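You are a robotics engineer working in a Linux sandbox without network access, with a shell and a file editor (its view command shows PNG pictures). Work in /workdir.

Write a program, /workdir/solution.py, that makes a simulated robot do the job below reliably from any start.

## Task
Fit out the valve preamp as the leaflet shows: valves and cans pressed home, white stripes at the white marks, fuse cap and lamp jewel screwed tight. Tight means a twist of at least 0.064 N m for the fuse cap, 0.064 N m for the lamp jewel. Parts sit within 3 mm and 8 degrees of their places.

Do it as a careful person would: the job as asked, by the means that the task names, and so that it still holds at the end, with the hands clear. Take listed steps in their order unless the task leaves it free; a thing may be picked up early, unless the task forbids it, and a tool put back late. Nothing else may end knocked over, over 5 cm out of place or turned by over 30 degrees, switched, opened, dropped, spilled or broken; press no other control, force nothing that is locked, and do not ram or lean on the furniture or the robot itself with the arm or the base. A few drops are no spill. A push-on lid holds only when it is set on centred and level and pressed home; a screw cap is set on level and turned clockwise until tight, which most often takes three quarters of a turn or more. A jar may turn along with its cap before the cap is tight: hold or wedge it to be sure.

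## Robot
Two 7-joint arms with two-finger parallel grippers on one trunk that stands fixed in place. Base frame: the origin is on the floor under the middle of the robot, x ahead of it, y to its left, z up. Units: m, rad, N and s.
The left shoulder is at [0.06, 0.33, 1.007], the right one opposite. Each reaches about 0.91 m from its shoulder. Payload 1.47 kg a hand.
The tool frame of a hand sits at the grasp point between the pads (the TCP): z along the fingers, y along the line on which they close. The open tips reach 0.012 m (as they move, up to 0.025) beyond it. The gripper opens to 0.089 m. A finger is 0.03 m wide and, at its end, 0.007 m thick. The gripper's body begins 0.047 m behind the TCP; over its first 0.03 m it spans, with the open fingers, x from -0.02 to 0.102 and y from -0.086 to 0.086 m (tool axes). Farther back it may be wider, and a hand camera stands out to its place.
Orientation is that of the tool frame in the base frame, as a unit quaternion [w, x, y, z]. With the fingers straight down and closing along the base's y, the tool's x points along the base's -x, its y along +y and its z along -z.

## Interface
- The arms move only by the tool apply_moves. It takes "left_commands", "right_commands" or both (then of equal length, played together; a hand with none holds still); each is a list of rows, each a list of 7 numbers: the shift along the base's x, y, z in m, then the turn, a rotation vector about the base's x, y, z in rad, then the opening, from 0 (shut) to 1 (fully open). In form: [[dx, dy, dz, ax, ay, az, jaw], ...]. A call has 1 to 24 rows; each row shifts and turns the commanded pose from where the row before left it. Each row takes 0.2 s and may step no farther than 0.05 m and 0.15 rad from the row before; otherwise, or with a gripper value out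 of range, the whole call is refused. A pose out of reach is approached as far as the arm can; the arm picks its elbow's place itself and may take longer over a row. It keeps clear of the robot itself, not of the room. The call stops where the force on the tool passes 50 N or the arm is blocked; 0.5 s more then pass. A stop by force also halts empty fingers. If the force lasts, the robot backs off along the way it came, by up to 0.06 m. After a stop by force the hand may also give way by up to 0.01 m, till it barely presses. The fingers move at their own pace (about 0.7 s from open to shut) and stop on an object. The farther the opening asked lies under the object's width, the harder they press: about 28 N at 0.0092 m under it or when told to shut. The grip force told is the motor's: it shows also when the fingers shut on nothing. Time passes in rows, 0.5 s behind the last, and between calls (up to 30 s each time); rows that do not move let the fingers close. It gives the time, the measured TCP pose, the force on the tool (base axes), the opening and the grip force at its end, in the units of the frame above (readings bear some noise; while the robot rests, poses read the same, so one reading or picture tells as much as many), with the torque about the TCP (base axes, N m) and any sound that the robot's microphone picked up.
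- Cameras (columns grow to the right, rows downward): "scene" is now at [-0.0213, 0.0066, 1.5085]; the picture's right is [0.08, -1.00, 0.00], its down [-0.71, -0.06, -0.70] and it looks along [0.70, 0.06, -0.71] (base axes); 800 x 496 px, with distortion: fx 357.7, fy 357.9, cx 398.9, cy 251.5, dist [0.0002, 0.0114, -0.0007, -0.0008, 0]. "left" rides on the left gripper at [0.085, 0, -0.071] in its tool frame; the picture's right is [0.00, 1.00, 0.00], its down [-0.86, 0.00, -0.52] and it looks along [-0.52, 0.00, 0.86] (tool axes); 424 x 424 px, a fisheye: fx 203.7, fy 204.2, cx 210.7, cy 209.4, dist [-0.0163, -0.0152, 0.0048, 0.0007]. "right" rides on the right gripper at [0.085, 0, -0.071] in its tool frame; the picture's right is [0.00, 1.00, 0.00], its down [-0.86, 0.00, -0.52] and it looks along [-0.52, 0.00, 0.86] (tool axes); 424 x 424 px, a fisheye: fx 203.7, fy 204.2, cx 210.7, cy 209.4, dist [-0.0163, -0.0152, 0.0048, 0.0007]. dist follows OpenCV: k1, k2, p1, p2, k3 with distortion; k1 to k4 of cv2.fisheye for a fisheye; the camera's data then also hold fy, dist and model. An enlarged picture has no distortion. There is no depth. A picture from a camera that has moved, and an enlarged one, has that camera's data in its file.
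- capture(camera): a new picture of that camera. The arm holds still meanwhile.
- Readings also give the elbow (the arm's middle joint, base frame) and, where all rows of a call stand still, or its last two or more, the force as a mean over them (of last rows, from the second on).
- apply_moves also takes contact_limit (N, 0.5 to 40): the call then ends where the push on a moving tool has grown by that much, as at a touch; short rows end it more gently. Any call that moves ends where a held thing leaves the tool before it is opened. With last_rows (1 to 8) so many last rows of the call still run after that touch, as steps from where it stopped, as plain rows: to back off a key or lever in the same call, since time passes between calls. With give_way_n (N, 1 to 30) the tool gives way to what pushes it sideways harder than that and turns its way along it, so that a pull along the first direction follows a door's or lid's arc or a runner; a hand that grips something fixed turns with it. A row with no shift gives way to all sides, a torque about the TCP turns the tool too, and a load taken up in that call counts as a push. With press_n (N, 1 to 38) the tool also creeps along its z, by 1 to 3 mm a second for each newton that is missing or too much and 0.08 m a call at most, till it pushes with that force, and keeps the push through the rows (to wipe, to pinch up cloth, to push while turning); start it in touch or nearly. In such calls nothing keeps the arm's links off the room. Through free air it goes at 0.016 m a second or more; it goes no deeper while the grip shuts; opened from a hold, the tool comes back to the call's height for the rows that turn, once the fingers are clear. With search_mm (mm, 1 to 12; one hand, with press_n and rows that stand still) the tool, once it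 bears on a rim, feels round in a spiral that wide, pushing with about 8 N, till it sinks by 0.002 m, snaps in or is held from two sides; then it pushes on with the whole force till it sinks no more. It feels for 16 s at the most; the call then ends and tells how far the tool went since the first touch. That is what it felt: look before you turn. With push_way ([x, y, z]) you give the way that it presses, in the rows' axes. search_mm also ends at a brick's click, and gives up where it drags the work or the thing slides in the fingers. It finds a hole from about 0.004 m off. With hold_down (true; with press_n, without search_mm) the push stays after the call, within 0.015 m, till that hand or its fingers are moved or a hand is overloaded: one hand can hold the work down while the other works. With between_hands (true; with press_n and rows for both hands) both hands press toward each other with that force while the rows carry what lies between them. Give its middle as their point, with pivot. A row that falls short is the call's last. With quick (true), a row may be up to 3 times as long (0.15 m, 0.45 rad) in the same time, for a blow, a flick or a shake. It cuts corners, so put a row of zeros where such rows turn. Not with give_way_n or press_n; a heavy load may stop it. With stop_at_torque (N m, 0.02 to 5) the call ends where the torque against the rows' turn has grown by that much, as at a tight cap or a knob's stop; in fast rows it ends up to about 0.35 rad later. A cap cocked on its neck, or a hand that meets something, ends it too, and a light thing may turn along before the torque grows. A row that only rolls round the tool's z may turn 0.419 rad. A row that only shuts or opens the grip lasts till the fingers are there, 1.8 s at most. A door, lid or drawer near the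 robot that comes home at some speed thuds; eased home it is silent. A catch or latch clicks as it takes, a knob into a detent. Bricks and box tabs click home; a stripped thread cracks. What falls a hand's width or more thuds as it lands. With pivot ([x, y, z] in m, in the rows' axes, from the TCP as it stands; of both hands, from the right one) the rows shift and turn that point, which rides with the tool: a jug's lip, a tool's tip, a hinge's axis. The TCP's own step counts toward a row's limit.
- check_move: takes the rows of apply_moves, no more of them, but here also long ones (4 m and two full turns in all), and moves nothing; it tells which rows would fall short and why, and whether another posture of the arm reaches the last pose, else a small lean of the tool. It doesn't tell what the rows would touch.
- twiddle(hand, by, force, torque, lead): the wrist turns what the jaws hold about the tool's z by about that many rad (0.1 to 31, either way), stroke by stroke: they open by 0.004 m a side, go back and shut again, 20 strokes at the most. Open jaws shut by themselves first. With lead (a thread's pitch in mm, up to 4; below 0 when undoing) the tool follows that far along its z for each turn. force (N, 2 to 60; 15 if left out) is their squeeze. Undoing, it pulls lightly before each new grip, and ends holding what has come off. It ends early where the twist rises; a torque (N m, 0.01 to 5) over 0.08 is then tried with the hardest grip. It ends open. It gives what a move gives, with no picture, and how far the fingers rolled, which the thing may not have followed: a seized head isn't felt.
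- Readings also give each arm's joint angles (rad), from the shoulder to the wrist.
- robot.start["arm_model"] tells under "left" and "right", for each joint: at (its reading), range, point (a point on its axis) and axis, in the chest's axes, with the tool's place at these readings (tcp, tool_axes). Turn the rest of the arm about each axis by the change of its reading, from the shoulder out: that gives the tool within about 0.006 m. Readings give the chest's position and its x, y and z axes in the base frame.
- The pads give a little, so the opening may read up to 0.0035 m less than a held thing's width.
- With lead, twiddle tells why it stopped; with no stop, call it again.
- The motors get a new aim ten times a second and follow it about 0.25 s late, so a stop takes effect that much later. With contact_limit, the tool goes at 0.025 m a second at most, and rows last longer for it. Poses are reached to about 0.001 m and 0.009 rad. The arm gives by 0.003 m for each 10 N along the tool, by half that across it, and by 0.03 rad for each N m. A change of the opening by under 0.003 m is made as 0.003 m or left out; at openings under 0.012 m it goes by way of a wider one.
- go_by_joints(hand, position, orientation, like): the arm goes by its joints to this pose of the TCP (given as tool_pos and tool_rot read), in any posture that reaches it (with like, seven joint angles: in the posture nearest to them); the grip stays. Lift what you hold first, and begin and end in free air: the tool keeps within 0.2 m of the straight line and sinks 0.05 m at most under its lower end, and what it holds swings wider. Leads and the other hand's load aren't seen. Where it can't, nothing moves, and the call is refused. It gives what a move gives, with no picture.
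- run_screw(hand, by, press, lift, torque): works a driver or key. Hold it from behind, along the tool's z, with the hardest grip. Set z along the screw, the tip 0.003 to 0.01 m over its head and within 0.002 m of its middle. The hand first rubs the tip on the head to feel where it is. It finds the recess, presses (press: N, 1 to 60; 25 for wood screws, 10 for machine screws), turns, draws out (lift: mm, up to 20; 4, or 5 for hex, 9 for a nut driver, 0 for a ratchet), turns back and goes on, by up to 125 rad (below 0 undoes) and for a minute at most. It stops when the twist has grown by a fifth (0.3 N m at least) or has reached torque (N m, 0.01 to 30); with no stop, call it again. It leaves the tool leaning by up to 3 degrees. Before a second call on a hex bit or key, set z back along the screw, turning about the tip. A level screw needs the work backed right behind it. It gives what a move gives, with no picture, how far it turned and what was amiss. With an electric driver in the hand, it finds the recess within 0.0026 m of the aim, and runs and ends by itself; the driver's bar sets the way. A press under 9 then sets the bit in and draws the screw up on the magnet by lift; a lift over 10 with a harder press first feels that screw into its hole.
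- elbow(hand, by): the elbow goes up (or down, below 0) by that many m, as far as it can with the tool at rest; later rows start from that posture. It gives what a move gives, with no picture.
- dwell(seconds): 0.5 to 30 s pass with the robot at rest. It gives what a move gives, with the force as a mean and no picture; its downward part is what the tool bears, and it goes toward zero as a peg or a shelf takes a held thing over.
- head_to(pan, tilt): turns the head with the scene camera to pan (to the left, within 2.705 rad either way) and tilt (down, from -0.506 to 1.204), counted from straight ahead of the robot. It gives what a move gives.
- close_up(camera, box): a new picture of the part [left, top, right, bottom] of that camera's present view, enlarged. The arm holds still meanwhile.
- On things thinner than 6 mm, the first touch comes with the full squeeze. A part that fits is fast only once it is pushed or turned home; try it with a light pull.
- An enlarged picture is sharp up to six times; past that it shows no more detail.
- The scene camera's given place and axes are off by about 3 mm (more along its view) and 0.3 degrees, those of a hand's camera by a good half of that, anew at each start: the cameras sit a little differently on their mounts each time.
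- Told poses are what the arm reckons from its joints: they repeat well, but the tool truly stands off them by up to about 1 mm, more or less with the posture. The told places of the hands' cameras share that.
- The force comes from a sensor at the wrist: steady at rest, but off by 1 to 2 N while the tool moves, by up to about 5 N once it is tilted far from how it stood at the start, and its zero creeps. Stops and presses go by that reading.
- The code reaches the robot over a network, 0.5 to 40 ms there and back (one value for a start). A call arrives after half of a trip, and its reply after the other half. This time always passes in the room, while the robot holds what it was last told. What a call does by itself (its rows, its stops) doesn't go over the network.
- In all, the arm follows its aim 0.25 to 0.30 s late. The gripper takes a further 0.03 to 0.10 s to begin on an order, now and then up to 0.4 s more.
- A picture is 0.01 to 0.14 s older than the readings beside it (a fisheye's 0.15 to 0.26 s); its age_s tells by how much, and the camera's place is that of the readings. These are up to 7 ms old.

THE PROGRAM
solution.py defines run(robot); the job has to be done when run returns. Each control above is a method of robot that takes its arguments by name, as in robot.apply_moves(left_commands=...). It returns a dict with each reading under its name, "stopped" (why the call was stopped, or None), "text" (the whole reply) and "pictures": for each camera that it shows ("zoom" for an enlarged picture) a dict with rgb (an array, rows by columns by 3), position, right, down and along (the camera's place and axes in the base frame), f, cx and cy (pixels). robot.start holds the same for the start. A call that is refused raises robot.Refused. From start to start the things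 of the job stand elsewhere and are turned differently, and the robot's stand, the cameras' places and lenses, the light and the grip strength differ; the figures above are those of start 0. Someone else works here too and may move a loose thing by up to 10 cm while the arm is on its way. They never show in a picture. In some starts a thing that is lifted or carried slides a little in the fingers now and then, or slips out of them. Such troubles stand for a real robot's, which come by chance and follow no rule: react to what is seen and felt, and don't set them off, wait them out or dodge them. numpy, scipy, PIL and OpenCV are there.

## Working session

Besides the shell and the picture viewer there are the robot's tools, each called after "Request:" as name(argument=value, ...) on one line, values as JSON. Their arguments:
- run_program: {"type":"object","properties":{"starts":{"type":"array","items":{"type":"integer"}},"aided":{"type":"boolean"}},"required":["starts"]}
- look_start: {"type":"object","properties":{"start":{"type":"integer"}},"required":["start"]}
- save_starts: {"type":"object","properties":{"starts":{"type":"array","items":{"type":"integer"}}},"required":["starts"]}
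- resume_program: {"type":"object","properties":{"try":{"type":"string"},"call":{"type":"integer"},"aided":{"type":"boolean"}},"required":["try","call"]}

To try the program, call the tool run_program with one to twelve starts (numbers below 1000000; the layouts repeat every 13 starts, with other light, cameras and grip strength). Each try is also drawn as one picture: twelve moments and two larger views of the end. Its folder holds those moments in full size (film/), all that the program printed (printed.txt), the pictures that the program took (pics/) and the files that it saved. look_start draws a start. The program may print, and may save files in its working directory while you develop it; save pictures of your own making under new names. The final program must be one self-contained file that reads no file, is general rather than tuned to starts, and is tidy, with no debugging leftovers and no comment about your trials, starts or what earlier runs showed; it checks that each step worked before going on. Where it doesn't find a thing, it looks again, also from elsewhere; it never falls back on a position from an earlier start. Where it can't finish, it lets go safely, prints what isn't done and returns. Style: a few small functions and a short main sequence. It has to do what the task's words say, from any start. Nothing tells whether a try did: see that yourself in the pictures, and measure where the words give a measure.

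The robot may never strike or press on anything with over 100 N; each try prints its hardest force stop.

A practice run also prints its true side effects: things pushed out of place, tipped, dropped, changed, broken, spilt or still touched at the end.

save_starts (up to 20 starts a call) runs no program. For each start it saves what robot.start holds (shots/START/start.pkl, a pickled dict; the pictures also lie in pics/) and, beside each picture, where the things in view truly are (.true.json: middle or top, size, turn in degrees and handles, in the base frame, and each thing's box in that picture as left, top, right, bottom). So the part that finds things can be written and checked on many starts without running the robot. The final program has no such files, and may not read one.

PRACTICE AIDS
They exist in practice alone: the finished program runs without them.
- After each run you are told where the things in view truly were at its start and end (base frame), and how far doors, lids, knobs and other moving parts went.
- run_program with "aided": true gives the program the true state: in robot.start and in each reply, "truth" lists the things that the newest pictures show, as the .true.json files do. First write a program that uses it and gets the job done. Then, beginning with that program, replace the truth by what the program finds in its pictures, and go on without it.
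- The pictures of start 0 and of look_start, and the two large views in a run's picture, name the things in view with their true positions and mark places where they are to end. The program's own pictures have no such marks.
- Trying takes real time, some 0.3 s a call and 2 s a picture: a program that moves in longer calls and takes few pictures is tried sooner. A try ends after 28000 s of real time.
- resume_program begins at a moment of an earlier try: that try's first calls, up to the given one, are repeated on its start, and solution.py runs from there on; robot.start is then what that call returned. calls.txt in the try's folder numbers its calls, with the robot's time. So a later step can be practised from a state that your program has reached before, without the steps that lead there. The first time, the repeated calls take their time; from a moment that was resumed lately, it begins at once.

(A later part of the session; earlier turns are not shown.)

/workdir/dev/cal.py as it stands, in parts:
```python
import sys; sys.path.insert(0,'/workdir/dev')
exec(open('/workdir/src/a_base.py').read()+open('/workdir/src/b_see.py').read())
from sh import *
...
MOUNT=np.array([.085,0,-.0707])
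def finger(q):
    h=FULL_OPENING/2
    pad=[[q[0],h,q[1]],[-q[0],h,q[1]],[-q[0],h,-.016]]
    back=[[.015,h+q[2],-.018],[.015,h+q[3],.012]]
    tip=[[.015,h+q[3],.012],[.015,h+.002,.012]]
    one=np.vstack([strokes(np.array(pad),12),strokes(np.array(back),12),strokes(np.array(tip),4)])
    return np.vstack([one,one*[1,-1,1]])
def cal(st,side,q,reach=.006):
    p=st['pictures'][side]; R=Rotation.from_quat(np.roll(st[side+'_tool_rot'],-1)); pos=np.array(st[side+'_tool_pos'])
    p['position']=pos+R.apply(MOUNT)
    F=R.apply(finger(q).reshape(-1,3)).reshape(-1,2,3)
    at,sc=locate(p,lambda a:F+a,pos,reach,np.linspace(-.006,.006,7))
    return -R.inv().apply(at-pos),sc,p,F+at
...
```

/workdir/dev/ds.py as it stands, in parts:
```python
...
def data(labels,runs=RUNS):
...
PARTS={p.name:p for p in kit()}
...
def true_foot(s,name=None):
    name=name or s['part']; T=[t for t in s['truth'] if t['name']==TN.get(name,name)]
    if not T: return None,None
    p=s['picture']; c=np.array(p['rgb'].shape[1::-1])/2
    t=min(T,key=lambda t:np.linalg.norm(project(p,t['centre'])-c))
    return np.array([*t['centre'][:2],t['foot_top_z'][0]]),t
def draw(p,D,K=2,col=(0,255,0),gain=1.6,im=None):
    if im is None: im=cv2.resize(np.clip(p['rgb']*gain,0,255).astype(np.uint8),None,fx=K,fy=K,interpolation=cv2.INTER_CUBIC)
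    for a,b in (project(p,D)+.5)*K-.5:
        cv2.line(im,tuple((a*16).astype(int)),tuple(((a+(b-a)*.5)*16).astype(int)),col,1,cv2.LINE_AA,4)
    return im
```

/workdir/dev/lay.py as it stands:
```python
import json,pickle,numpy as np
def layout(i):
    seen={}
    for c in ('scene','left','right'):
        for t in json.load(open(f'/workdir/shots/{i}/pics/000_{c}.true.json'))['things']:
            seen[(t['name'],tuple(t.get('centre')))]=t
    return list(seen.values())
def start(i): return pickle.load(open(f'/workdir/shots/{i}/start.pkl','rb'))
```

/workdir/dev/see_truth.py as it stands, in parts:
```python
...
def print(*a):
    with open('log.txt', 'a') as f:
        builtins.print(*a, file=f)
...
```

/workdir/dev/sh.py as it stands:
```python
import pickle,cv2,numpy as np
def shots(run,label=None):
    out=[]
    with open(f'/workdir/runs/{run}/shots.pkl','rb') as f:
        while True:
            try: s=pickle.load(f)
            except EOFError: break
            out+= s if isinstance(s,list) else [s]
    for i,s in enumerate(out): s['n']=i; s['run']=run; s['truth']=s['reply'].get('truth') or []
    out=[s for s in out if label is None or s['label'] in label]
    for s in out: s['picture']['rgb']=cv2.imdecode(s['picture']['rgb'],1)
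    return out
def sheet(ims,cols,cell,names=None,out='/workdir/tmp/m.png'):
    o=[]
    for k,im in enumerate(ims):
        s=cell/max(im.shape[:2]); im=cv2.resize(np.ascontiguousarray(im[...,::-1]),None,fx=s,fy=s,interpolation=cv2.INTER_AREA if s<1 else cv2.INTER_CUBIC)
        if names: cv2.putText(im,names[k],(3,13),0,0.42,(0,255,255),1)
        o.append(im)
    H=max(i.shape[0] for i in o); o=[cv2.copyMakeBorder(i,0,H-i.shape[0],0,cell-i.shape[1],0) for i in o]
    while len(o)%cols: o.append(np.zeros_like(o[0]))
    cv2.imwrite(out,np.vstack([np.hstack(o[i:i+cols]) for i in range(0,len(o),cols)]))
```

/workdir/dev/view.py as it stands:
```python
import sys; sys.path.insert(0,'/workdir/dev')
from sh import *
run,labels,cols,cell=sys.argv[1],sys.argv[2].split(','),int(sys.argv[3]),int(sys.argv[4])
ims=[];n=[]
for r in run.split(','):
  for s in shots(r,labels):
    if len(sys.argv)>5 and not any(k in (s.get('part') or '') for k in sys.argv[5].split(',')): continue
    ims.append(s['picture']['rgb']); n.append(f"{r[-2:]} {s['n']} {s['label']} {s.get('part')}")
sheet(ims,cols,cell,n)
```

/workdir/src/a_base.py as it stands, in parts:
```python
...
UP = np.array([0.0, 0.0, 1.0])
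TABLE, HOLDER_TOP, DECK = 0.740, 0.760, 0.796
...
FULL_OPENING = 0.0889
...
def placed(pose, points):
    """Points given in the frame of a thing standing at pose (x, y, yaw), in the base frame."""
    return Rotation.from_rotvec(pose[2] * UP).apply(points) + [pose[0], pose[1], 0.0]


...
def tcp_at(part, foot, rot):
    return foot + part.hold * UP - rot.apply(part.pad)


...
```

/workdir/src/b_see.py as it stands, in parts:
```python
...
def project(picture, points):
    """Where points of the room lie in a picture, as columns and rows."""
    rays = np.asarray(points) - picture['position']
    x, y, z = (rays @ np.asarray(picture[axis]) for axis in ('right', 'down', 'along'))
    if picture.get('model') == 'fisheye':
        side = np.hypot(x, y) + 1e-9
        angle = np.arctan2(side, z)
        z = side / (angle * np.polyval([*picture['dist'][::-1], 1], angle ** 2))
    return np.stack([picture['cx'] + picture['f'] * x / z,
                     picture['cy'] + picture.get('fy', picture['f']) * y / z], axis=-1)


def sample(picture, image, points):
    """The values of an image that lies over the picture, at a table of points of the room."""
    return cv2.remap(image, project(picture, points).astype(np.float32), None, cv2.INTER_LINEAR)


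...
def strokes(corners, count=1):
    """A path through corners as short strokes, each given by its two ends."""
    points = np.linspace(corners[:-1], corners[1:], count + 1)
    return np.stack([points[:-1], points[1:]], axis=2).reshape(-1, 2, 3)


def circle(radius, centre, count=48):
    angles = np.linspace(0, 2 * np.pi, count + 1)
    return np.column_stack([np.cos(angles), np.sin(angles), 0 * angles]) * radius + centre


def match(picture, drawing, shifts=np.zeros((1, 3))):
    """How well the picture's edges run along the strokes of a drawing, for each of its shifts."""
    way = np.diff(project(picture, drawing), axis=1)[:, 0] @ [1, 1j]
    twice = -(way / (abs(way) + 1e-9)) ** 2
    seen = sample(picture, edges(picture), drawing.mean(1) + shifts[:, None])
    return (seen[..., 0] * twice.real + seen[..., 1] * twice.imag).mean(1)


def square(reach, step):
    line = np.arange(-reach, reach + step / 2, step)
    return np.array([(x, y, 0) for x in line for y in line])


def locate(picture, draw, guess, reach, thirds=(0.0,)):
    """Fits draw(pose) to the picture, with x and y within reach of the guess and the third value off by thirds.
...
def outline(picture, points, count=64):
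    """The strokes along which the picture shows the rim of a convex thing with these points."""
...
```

View /workdir/tmp/m.png

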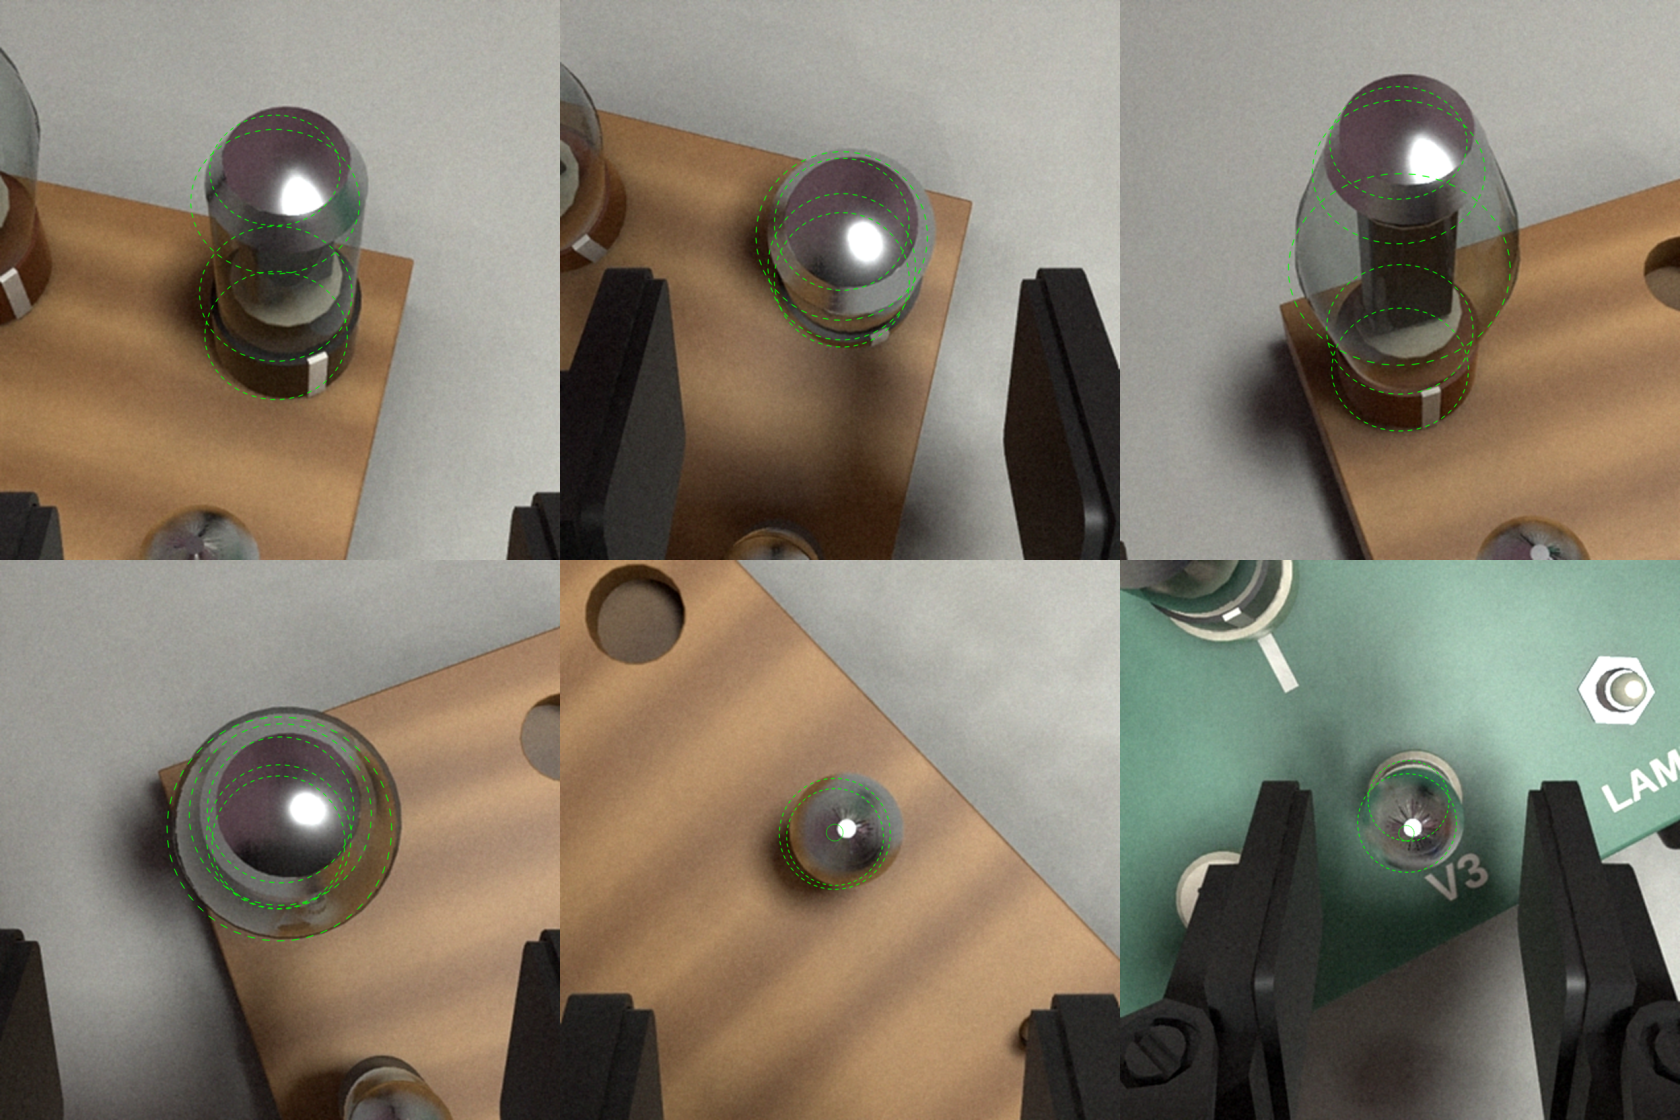

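```bash
cd /workdir; cat > dev/prof.py <<'E'
import sys; sys.path.insert(0,'/workdir/dev')
from ds import *
# (profile for the outline, visible circles)
M={'rectifier':([(16.5,14),(16.5,32),(15,72),(11,82)],[(11,82),(15,72)]),
   'output valve':([(16.5,14),(16.5,32),(22,62),(20,72),(14.5,93),(11,102)],[(11,102),(14.5,93)]),
   'small':([(10.5,8),(10.5,46),(1.5,58)],[(1.5,58)]),
   'can':([(15,0),(15,62.5)],[(13.5,64),(7,64)]),
   'fuse':([(3.2,15),(3.2,32)],[(3,32)]),
   'lamp jewel':([(10.2,0),(10.2,18)],[(8.5,18)]),
   'fuse cap':([(11,0),(11,26)],[(10.5,27)])}
def key(n): p=PARTS[n]; return p.kind if p.kind in('small','can') else n
def figure(p,m,foot):
    out=outline(p,np.vstack([circle(r/1000,foot+z/1000*UP) for r,z in m[0]]))
    return np.vstack([out]+[strokes(circle(r/1000,foot+z/1000*UP,32)) for r,z in m[1]])
def fitp(s,m,reach=.004):
    f,t=true_foot(s); p=s['picture']
    D=figure(p,m,f)
    at,sc=locate(p,lambda a:D+a-f,f,reach)
    return at-f,sc,D+at-f
if __name__=='__main__':
    S=[s for s in data(['part']) if true_foot(s)[0] is not None and true_foot(s)[1]['tilt']<3]
    for k,m in M.items():
        SS=[s for s in S if key(s['part'])==k]
        m=[np.array(a,float) for a in m]
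        for s in SS: s['at']=true_foot(s)[0]+fitp(s,m)[0]
        def tot(m): return np.mean([match(s['picture'],figure(s['picture'],m,s['at']))[0] for s in SS])
        for it in range(5):
            best=tot(m)
            for a in m:
                for idx in np.ndindex(a.shape):
                    if idx[1]==1 and k not in('rectifier','output valve'): continue
                    for d in np.array([1,-1])*(.1 if idx[1]==0 else .5):
                        while True:
                            a[idx]+=d; t=tot(m)
                            if t<=best+1e-4: a[idx]-=d; break
                            best=t
            for s in SS: s['at']=true_foot(s)[0]+fitp(s,m)[0]
        print(k,[a.round(1).tolist() for a in m],best)
        print('   ',' '.join('%s%s(%.1f %.1f|%.2f)'%(s['run'][-1],s['side'][0],*(fitp(s,m)[0][:2]*1000),fitp(s,m)[1]) for s in SS))
E
time python3 dev/prof.py
```

```text
rectifier [[[16.5, 13.0], [16.0, 32.0], [15.0, 73.5], [11.0, 82.0]], [[11.3, 81.5], [14.9, 74.5]]] 0.4733262968989906
    2l(1.7 0.0|0.50) 2l(1.5 -0.1|0.48) 2l(0.7 -0.4|0.49) 3l(2.1 -0.2|0.48) 3l(1.9 0.1|0.48) 3l(1.2 -0.0|0.44) 4l(0.7 0.1|0.48) 4l(1.3 0.8|0.47) 4l(0.6 0.2|0.44) 5l(2.0 0.1|0.49) 5l(1.9 -1.1|0.48) 5l(1.0 -1.4|0.46)
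output valve [[[16.5, 13.5], [16.5, 32.0], [22.1, 60.5], [20.2, 72.0], [14.8, 93.0], [11.1, 102.0]], [[11.3, 101.5], [14.4, 94.5]]] 0.4836156618703149
    2l(1.9 -0.4|0.48) 2l(1.2 -0.5|0.46) 2l(0.6 -0.3|0.57) 3l(1.7 -0.2|0.45) 3l(1.8 -0.9|0.44) 3l(0.9 -0.7|0.48) 4l(1.2 0.8|0.48) 4l(1.5 0.2|0.45) 4l(1.0 0.5|0.58) 5l(1.8 -1.7|0.46) 5l(1.6 -1.5|0.44) 5l(0.5 -1.4|0.51)
small [[[10.5, 8.0], [10.7, 46.0], [1.5, 58.0]], [[1.6, 58.0]]] 0.6411303678861583
    2l(0.4 0.5|0.61) 2l(0.2 0.0|0.63) 2l(0.4 -0.1|0.69) 3l(1.1 -0.3|0.63) 3l(0.8 -0.2|0.68) 4l(-0.3 0.6|0.60) 4l(0.2 -0.1|0.59) 4l(0.2 0.7|0.67) 5l(-0.2 -2.3|0.61) 5l(0.6 -0.9|0.66) 5l(0.4 -1.2|0.68)
can [[[15.1, 0.0], [15.0, 62.5]], [[13.6, 64.0], [6.9, 64.0]]] 0.7998809669816443
    2r(0.6 0.3|0.74) 2r(0.0 0.2|0.78) 2r(0.4 1.0|0.84) 3r(0.6 0.4|0.82) 3r(0.1 -1.2|0.81) 3r(0.8 0.7|0.82) 4r(1.4 0.2|0.77) 4r(1.1 -0.3|0.79) 4r(1.3 -0.3|0.82) 5r(0.6 -0.4|0.82) 5r(-0.2 -1.8|0.79) 5r(1.0 -0.5|0.81)
fuse [[[3.3, 15.0], [3.0, 32.0]], [[2.7, 32.0]]] 0.7522157164416868
    2r(-0.8 0.8|0.72) 3r(1.0 0.3|0.72) 4r(1.0 0.7|0.72) 5r(0.4 0.1|0.84)
lamp jewel [[[8.9, 0.0], [10.6, 18.0]], [[9.1, 18.0]]] 0.7893082159412577
    2r(0.8 0.3|0.78) 3r(0.8 0.5|0.78) 4r(1.3 0.2|0.80) 4r(1.3 0.1|0.80) 5r(-0.5 -1.6|0.79)
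fuse cap [[[10.9, 0.0], [10.9, 26.0]], [[10.5, 27.0]]] 0.607657836227941
    2r(0.4 0.3|0.64) 3r(1.4 -0.3|0.61) 4r(1.4 0.2|0.63) 5r(1.5 -0.7|0.55)
real	0m6.725s
user	0m6.559s
sys	0m0.320s
```

Request:
save_starts(starts=[13,14,15,16,17,18,19,20,21,22,23,24,25,26,27,28,29,30,31,32])

```text
shots/13: start.pkl, pics/000_scene.true.json, pics/000_right.true.json, pics/000_left.true.json
shots/14: start.pkl, pics/000_scene.true.json, pics/000_right.true.json, pics/000_left.true.json
shots/15: start.pkl, pics/000_scene.true.json, pics/000_right.true.json, pics/000_left.true.json
shots/16: start.pkl, pics/000_scene.true.json, pics/000_right.true.json, pics/000_left.true.json
shots/17: start.pkl, pics/000_scene.true.json, pics/000_right.true.json, pics/000_left.true.json
shots/18: start.pkl, pics/000_scene.true.json, pics/000_right.true.json, pics/000_left.true.json
shots/19: start.pkl, pics/000_scene.true.json, pics/000_right.true.json, pics/000_left.true.json
shots/20: start.pkl, pics/000_scene.true.json, pics/000_right.true.json, pics/000_left.true.json
shots/21: start.pkl, pics/000_scene.true.json, pics/000_right.true.json, pics/000_left.true.json
shots/22: start.pkl, pics/000_scene.true.json, pics/000_right.true.json, pics/000_left.true.json
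shots/23: start.pkl, pics/000_scene.true.json, pics/000_right.true.json, pics/000_left.true.json
shots/24: start.pkl, pics/000_scene.true.json, pics/000_right.true.json, pics/000_left.true.json
shots/25: start.pkl, pics/000_scene.true.json, pics/000_right.true.json, pics/000_left.true.json
shots/26: start.pkl, pics/000_scene.true.json, pics/000_right.true.json, pics/000_left.true.json
shots/27: start.pkl, pics/000_scene.true.json, pics/000_right.true.json, pics/000_left.true.json
shots/28: start.pkl, pics/000_scene.true.json, pics/000_right.true.json, pics/000_left.true.json
shots/29: start.pkl, pics/000_scene.true.json, pics/000_right.true.json, pics/000_left.true.json
shots/30: start.pkl, pics/000_scene.true.json, pics/000_right.true.json, pics/000_left.true.json
shots/31: start.pkl, pics/000_scene.true.json, pics/000_right.true.json, pics/000_left.true.json
shots/32: start.pkl, pics/000_scene.true.json, pics/000_right.true.json, pics/000_left.true.json
```

```bash
cd /workdir; cat > tmp/v1.py <<'E'
import sys; sys.path.insert(0,'dev')
from prof import *
ST=[start(i) for i in range(33)]
r=[cal(st,side,Q)[:2] for st in ST for side in('left','right')]
e=np.array([x[0] for x in r])*1000; print(e.mean(0),e.std(0),min(x[1] for x in r), abs(e).max(0))
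H={'rectifier':[(11.3,81.5),(14.9,74.5)],'output valve':[(11.3,101.5),(14.4,94.5)],'small':[(1.6,58),(10.5,46)],'can':[(13.6,64),(6.9,64),(15,62.5)],'fuse':[(3,32)],'lamp jewel':[(10.6,18),(9.1,18)],'fuse cap':[(10.7,27)]}
ims=[];N=[]
for s in data(['held']):
    part=PARTS[s['part']]; p=s['picture']
    g=s['pos']-tcp_at(part,np.zeros(3),s['R'])
    D=np.vstack([strokes(circle(r/1000,z/1000*UP)) for r,z in H[key(s['part'])]])
    at,sc=locate(p,lambda a:D+a,g,.005,np.linspace(-.004,.004,5))
    az=s['R'].as_euler('ZYX')[0]
    f,t=true_foot(s)
    print(s['run'][-1],s['side'][0],s['part'],Rotation.from_rotvec(-az*UP).apply(at-g)*1000,round(sc,2), f is not None and Rotation.from_rotvec(-az*UP).apply(f-g)*1000)
    if s['run'][-1]=='3': ims.append(draw(p,D+at,gain=2.5)); N.append(s['part'])
sheet(ims,5,320,N)
E
python3 tmp/v1.py
```

```text
[0.43 0.17 0.75] [1.39 1.08 2.05] 0.7215656863552935 [3.87 3.02 6.38]
2 l rectifier [ 0.61 -0.33  0.41] 0.57 [ 0.31 -0.4  -0.77]
2 l output valve [ 0.01 -0.24  0.69] 0.58 [-0.05 -0.37 -0.28]
2 l valve V3 [ 1.97 -0.42  4.1 ] 0.43 [-0.09 -0.49  0.6 ]
2 l valve V2 [ 2.37 -0.38  3.56] 0.39 [ 0.16 -0.9  -0.1 ]
2 l valve V1 [ 2.14 -0.39  2.82] 0.4 [ 0.5  -0.05 -0.21]
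2 r red can [ 0.51 -0.29  0.08] 0.77 [-0.07  0.08  0.01]
2 r yellow can [ 1.01 -0.16  0.19] 0.75 [-0.3  -0.28  0.32]
2 r blue can [ 0.91 -0.3   0.15] 0.71 [-0.69 -0.27 -0.44]
2 r fuse [ -2.76   0.03 -17.3 ] 0.89 [ 0.53 -0.06  0.49]
2 r lamp jewel [ 1.61 -0.41 -0.66] 0.71 [ 0.76 -0.7  -0.42]
2 r fuse cap [ 2.16 -0.42 -0.34] 0.55 [ 0.69  0.06 -0.08]
3 l rectifier [ 0.98 -0.47 -0.25] 0.52 [-0.43 -0.53  0.12]
3 l output valve [ 1.79 -0.23  0.24] 0.56 [0.73 0.01 0.37]
3 l valve V3 [ 3.39 -0.7   2.17] 0.43 [ 0.68 -0.89  0.4 ]
3 l valve V1 [ 1.9  -0.14  0.12] 0.41 [ 0.27 -0.2   0.39]
3 r red can [ 0.37 -0.12 -0.27] 0.54 [ -96.68    4.37 -134.68]
3 r yellow can [ 0.8  -0.22 -0.91] 0.64 [-0.49 -0.99 -0.81]
3 r blue can [ 1.49 -0.31 -0.59] 0.63 [ 0.94 -0.27 -0.3 ]
3 r fuse [ -2.36  -0.45 -15.7 ] 0.88 [ 0.14 -0.58  0.69]
3 r lamp jewel [ 0.55 -0.16 -0.91] 0.78 [-0.62 -0.56 -0.22]
3 r fuse cap [-1.03 -0.24 -7.92] 0.67 [-0.22 -0.18 -0.41]
4 l rectifier [ 0.78 -0.41  0.66] 0.55 [ 0.55 -0.47  0.72]
4 l output valve [ 1.64 -0.23  0.4 ] 0.57 [ 1.37  0.31 -0.07]
4 l valve V3 [ 2.   -0.33  4.13] 0.39 [ 0.02 -0.35 -0.2 ]
4 l valve V2 [ 1.86 -0.1   2.17] 0.39 [0.33 0.17 0.7 ]
4 l valve V1 [1.84 0.17 2.06] 0.38 [0.21 0.24 0.01]
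4 r red can [ 1.16 -0.24  0.27] 0.73 [0.   0.71 0.12]
4 r yellow can [ 1.73 -0.2  -0.39] 0.73 [ 0.85  0.67 -0.61]
4 r blue can [ 1.04 -0.32 -0.05] 0.62 [ 0.05  0.12 -0.21]
4 r fuse [ -1.77  -0.41 -16.17] 0.88 [ 0.96 -0.2   0.79]
4 r fuse cap [-0.08 -0.27 -7.35] 0.68 [ 0.46  0.09 -0.41]
5 l rectifier [-0.02 -0.35 -0.61] 0.51 [-1.47  0.28 -1.07]
5 l output valve [0.9  0.22 0.4 ] 0.55 [-0.25  0.07 -0.13]
5 l valve V3 [ 1.32 -0.14  0.42] 0.47 [ 0.03  0.12 -0.2 ]
5 l valve V2 [ 2.92 -0.11  3.01] 0.44 [ 1.13  0.71 -0.1 ]
5 l valve V1 [ 2.67 -0.26  2.73] 0.44 [ 0.22  1.13 -0.6 ]
5 r red can [ 0.34 -0.49 -0.99] 0.64 [-0.54  0.31 -0.54]
5 r yellow can [ 1.4  -0.66 -1.57] 0.57 [ 0.52  0.11 -0.28]
5 r blue can [ 1.48 -0.55 -0.38] 0.6 [ 0.47 -0.37  0.4 ]
5 r fuse [ -4.53  -0.59 -16.9 ] 0.8 [-0.39  0.26 -0.68]
5 r fuse cap [-0.37 -0.51 -7.13] 0.6 [0.83 0.49 0.79]
```

View /workdir/tmp/m.png

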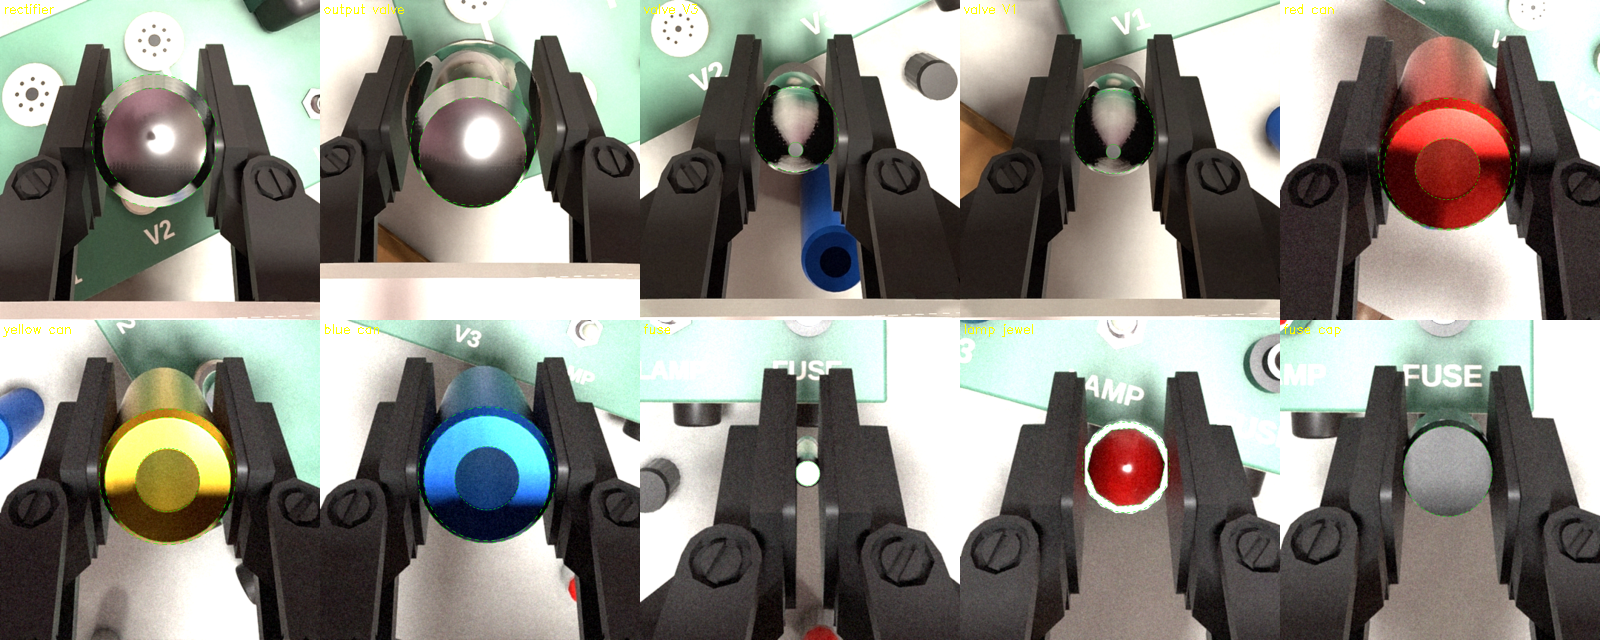

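```bash
cd /workdir; python3 - <<'E'
s=open('src/b_see.py').read()
s=s.replace("* y / z], axis=-1)","* y / z], axis=-1) - 0.5")
open('src/b_see.py','w').write(s)
s=open('dev/cal.py').read()
s=s.replace("np.linspace(-.006,.006,7)","np.linspace(-.008,.008,9)")
open('dev/cal.py','w').write(s)
E
cat > tmp/v1.py <<'E'
import sys; sys.path.insert(0,'dev')
from prof import *
import cal as C
ST=[start(i) for i in range(33)]
def fing(q):
    h=FULL_OPENING/2
    pad=[[q[0],h,q[1]],[q[2],h,q[1]],[q[2],h,-.016]]
    back=[[q[3],h+q[4],-.018],[q[3],h+q[5],q[6]],[q[3],h+.002,q[6]]]
    one=np.vstack([strokes(np.array(pad),12),strokes(np.array(back),8)])
    return np.vstack([one,one*[1,-1,1]])
C.finger=fing
q=np.array([.013,.01125,-.013,.015,.00875,.0075,.012])
def tot(q):
    r=[C.cal(st,side,q)[:2] for st in ST for side in('left','right')]
    e=np.array([x[0] for x in r]); return e.mean(0),np.mean([x[1] for x in r]),np.min([x[1] for x in r]),e.std(0)
best=tot(q)[1]
for it in range(2):
  for k in (2,1,4,5):
    for d in(.00025,-.00025):
        while True:
            q2=q.copy(); q2[k]+=d; t=tot(q2)[1]
            if t<=best: break
            q,best=q2,t
  m=tot(q)[0]; q[[0,2,3]]-=m[0]; q[[1,6]]-=m[2]; t=tot(q); best=t[1]; print(q*1000,t[0]*1000,t[1:3],t[3]*1000)
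E
python3 tmp/v1.py; python3 dev/view.py 019_start2,019_start3,018_start0 seat 6 266 jewel,cap
```

```text
[ 12.45  10.09 -13.55  14.45   9.     7.    11.09] [ 0.   -0.14 -0.03] (np.float64(0.7700873500875668), np.float64(0.7070310341814092)) [1.4  1.08 2.07]
[ 12.74  10.21 -13.51  14.74   8.75   6.75  10.71] [ 0.01 -0.14 -0.02] (np.float64(0.7727505784122006), np.float64(0.7095256905072727)) [1.4  1.08 2.07]
```

View /workdir/tmp/m.png

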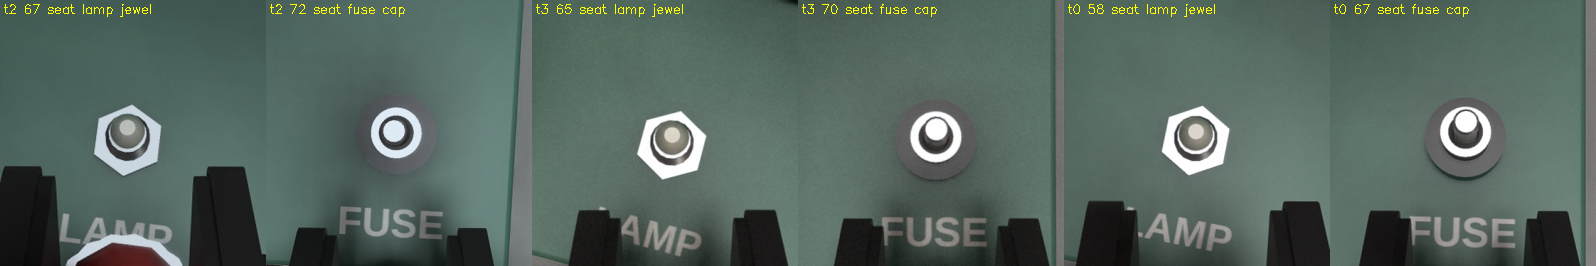

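```bash
cd /workdir; python3 - <<'E'
s=open('dev/cal.py').read()
i=s.index('def finger'); j=s.index('def cal(')
s=s[:i]+'''def finger(q):
    h=FULL_OPENING/2
    pad=[[.0127,h,.0102],[-.0135,h,.0102],[-.0135,h,-.016]]
    back=[[.0147,h+.0088,-.018],[.0147,h+.0068,.0107],[.0147,h+.002,.0107]]
    one=np.vstack([strokes(np.array(pad),12),strokes(np.array(back),8)])
    return np.vstack([one,one*[1,-1,1]])
'''+s[j:]
open('dev/cal.py','w').write(s)
E
cat > tmp/v1.py <<'E'
import sys; sys.path.insert(0,'dev')
from prof import *
MK={'octal':[(17.5,810,48),(15.8,811,48),(4,811,48)],'small':[(12,804,48),(10.5,805,48),(1.6,805,48)],'fuse':[(7,816,48),(4.7,816,48),(11,805,48)],'lamp jewel':[(10,799,6),(6,808,48)]}
def kk(s):
    p=PARTS[s['part']]
    return p.kind if p.kind in('octal','small') else 'fuse' if 'fuse' in p.name else p.name
def marks(m,yaw): return np.vstack([strokes(placed([0,0,yaw+np.pi/2],circle(r/1000,z/1000*UP,int(n))),48//int(n)) for r,z,n in m])
A=data(['amp','seat']); S=[]
for a,s in zip(A[::2],A[1::2]):
    t=[t for t in a['truth'] if t['name']=='valve preamp']
    if t and 'can' not in s['part']:
        s['amp']=np.array([*t[0]['centre'][:2],np.radians(t[0]['yaw'])]); S.append(s)
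ims=[]
for k,m in MK.items():
    SS=[s for s in S if kk(s)==k]; m=np.array(m,float)
    def fit(s,z=False):
        g=placed(s['amp'],[*PARTS[s['part']].seat,0]); D=marks(m,s['amp'][2])
        return locate(s['picture'],lambda a:D+a,g,.004,*([np.linspace(-.002,.002,3)] if z else []))
    for it in range(4):
        for s in SS: s['at']=fit(s)[0]
        def tot(): return np.mean([match(s['picture'],marks(m,s['amp'][2])+s['at'])[0] for s in SS])
        best=tot()
        for idx in np.ndindex(len(m),2):
            if idx[1]==1 and (idx[0]==0 or k in('octal','small')): continue
            for d in np.array([1,-1])*(.1 if idx[1]==0 else .5):
                while True:
                    m[idx]+=d; t=tot()
                    if t<=best+1e-4: m[idx]-=d; break
                    best=t
    print(k,m.round(1).tolist(),best)
    for s in SS:
        at,sc=fit(s); loc=Rotation.from_rotvec(-s['amp'][2]*UP).apply(at-[*s['amp'][:2],0])
        print('  ',s['run'][-1],s['part'],loc[:2]*1000,round(sc,2),(fit(s,True)[0][2]*1000).round(1))
        if s['run'][-1]=='3': ims.append(draw(s['picture'],marks(m,s['amp'][2])+at,gain=1.))
sheet(ims,4,380)
E
python3 tmp/v1.py
```

```text
octal [[17.9, 810.0, 48.0], [16.2, 811.0, 48.0], [4.0, 811.0, 48.0]] 0.6911751873653391
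   2 rectifier [-21.77  40.53] 0.58 0.2
   2 output valve [-99.81  40.35] 0.7 0.3
   3 rectifier [-21.62  40.91] 0.74 -0.6
   3 output valve [-99.48  41.67] 0.73 -0.8
   4 rectifier [-22.52  40.42] 0.6 0.0
   4 output valve [-100.5    40.39] 0.69 0.5
   5 rectifier [-20.41  40.  ] 0.75 0.0
   5 output valve [-98.63  39.55] 0.74 -0.6
small [[12.4, 804.0, 48.0], [10.7, 805.0, 48.0], [1.5, 805.0, 48.0]] 0.7539911153027364
   2 valve V3 [ -5.75 -34.73] 0.75 1.0
   2 valve V2 [-62.76 -34.51] 0.75 0.9
   2 valve V1 [-119.51  -34.82] 0.75 1.0
   3 valve V3 [ -5.91 -33.96] 0.75 -0.2
   3 valve V1 [-119.92  -33.21] 0.76 -0.4
   4 valve V3 [ -6.19 -34.38] 0.76 0.7
   4 valve V2 [-63.11 -34.37] 0.76 0.6
   4 valve V1 [-120.26  -34.38] 0.76 0.4
   5 valve V3 [ -4.47 -34.91] 0.75 0.1
   5 valve V2 [-61.19 -35.35] 0.76 0.0
   5 valve V1 [-118.28  -35.51] 0.76 0.1
fuse [[6.6, 816.0, 48.0], [4.5, 815.0, 48.0], [11.0, 806.5, 48.0]] 0.6687241649681435
   2 fuse [115.43 -34.51] 0.71 -0.7
   2 fuse cap [115.63 -34.59] 0.65 -0.3
   3 fuse [115.16 -34.64] 0.66 -0.8
   3 fuse cap [114.58 -34.56] 0.65 -1.0
   4 fuse [115.64 -33.04] 0.7 -0.6
   4 fuse cap [115.64 -33.32] 0.69 0.2
   5 fuse [116.33 -34.35] 0.64 -0.8
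   5 fuse cap [116.46 -33.95] 0.64 -1.3
lamp jewel [[10.1, 799.0, 6.0], [6.2, 803.5, 48.0]] 0.8269136697508104
   2 lamp jewel [ 55.4 -34.9] 0.82 0.1
   3 lamp jewel [ 55.   -34.41] 0.84 -0.3
```

View /workdir/tmp/m.png

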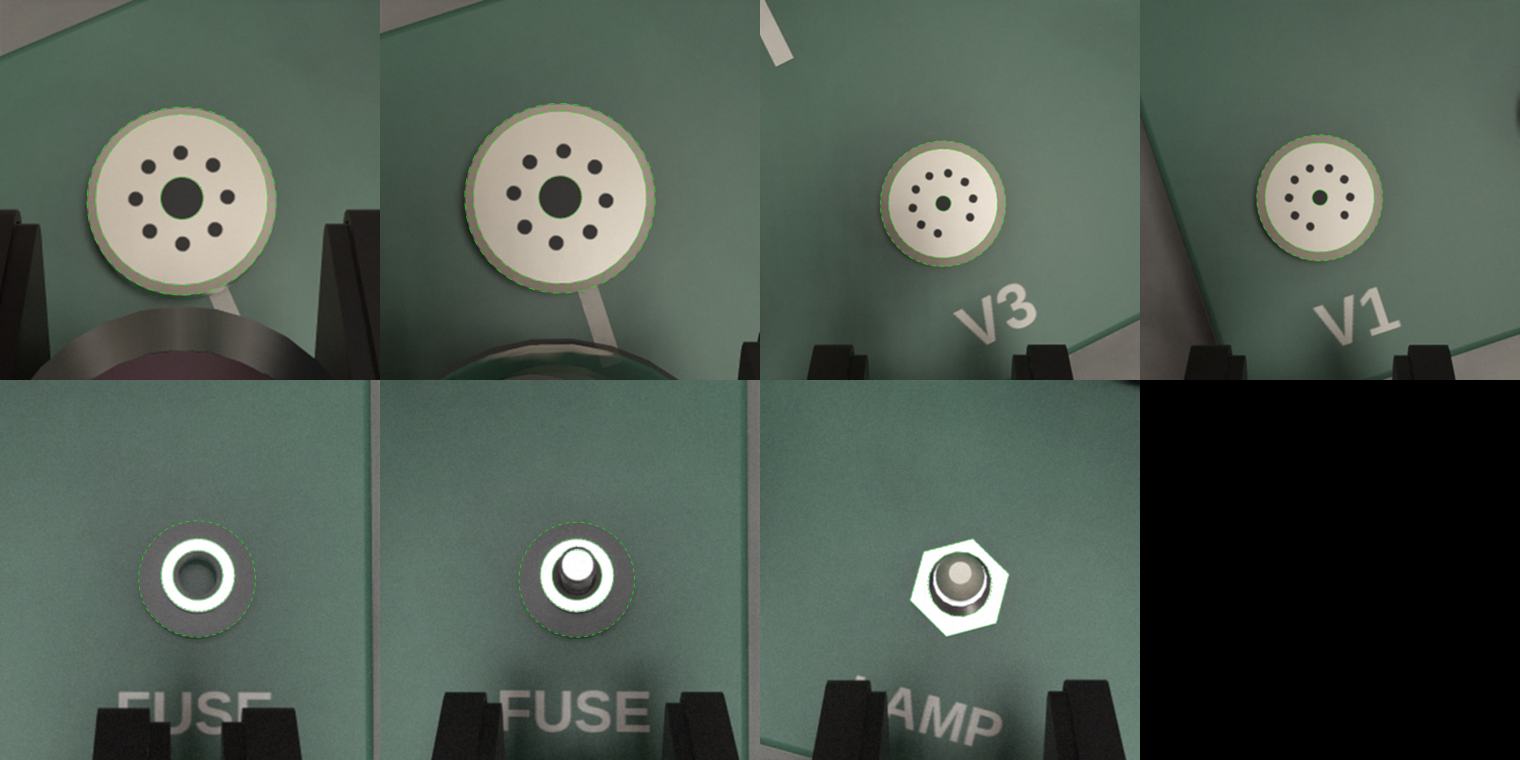

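```bash
cd /workdir; cat > tmp/v1.py <<'E'
import sys; sys.path.insert(0,'dev')
from prof import *
import json,collections
def hsv(p):
    g=square(.25,.01).reshape(51,51,3)*[.5,1.4,1]+[.61,.1,TABLE]
    t=np.median(sample(p,p['rgb'],g).reshape(-1,3),0)
    return cv2.cvtColor((cv2.GaussianBlur(p['rgb'].astype(np.float32),(0,0),.7)/t).astype(np.float32),cv2.COLOR_RGB2HSV),t
V=collections.defaultdict(list)
for s in data(['survey']):
    p=s['picture']; H,t=hsv(p); print(t,end=' ')
    for t in s['truth']:
        if 'foot_top_z' not in t: continue
        c=np.array(t['centre'])
        if t['name']=='valve preamp': c=placed([*c[:2],np.radians(t['yaw'])],[.02,0,DECK])
        if t['name']=='lamp jewel': c[2]=.763
        u=np.rint(project(p,c)).astype(int)
        if u.min()>3 and u[0]<795 and u[1]<495: V[t['name']].append(np.median(H[u[1]-2:u[1]+3,u[0]-2:u[0]+3],(0,1)))
print()
for k,v in V.items(): print(k,' '.join('(%.0f %.2f %.2f)'%tuple(x) for x in v[:16]))
s=data(['survey'])[0]; H,_=hsv(s['picture'])
s2=data(['survey'])[-1]; H2,_=hsv(s2['picture'])
sheet([np.dstack([np.clip(h[...,k]*255*g,0,255)]*3).astype(np.uint8) for h in (H,H2) for k,g in((1,1),(2,.7))],2,800)
E
python3 tmp/v1.py
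```

```text
[139. 133. 128.] [106.  97.  91.] [105.  97.  91.] [105.  99.  95.] [111. 106. 101.] [112. 106. 102.] [122. 110. 100.] [130. 121. 109.] 
valve preamp (157 0.31 0.80) (160 0.35 0.89) (158 0.34 0.89) (158 0.33 0.88) (156 0.31 0.77) (155 0.32 0.77) (158 0.33 0.91) (165 0.30 0.77)
fuse (30 0.45 0.69) (32 0.41 0.84) (29 0.40 0.84) (29 0.55 0.56) (153 0.09 0.44) (144 0.12 0.44) (32 0.47 0.79) (158 0.16 0.54)
output valve (28 0.29 0.20) (32 0.11 0.29) (153 0.10 0.21) (21 0.35 0.19) (114 0.13 0.15) (122 0.11 0.13) (25 0.11 0.22) (93 0.11 0.20)
rectifier valve (53 0.11 0.30) (33 0.32 0.18) (101 0.09 0.20) (46 0.19 0.23) (52 0.10 0.28) (65 0.13 0.29) (26 0.44 0.19) (65 0.14 0.19)
small valve (28 0.31 0.23) (30 0.51 0.18) (27 0.40 0.19) (31 0.36 0.31) (33 0.46 0.29) (31 0.21 0.32) (106 0.10 0.32) (34 0.47 0.36) (215 0.11 0.30) (28 0.53 0.19) (32 0.42 0.21) (31 0.34 0.19) (215 0.90 0.57) (4 0.91 0.55) (48 0.83 0.65) (215 0.86 0.58)
shield can (3 0.83 0.72) (43 0.78 0.80) (218 0.79 0.66) (3 0.87 0.75) (44 0.82 0.84) (218 0.82 0.76) (4 0.88 0.76) (43 0.81 0.85) (217 0.82 0.76) (3 0.87 0.65) (44 0.80 0.85) (217 0.82 0.68) (4 0.90 0.55) (48 0.83 0.65) (216 0.88 0.58) (3 0.88 0.55)
fuse cap (57 0.06 0.23) (83 0.06 0.24) (54 0.06 0.26) (29 0.09 0.20) (26 0.08 0.20) (30 0.07 0.19) (31 0.08 0.24) (34 0.09 0.22)
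lamp jewel (1 0.82 1.08) (1 0.76 1.27) (2 0.76 1.27) (2 0.71 1.34) (2 0.77 1.17) (337 0.15 0.76) (2 0.76 1.05) (4 0.46 0.58)
tall block (23 0.83 0.55) (24 0.85 0.71) (23 0.85 0.71) (23 0.83 0.77) (24 0.83 0.73) (24 0.86 0.70) (25 0.84 0.63) (24 0.85 0.58)
short block (38 0.37 1.32) (39 0.41 1.42) (38 0.42 1.44) (37 0.42 1.39) (36 0.43 1.32) (37 0.43 1.31) (40 0.39 1.44) (36 0.41 1.34)
```

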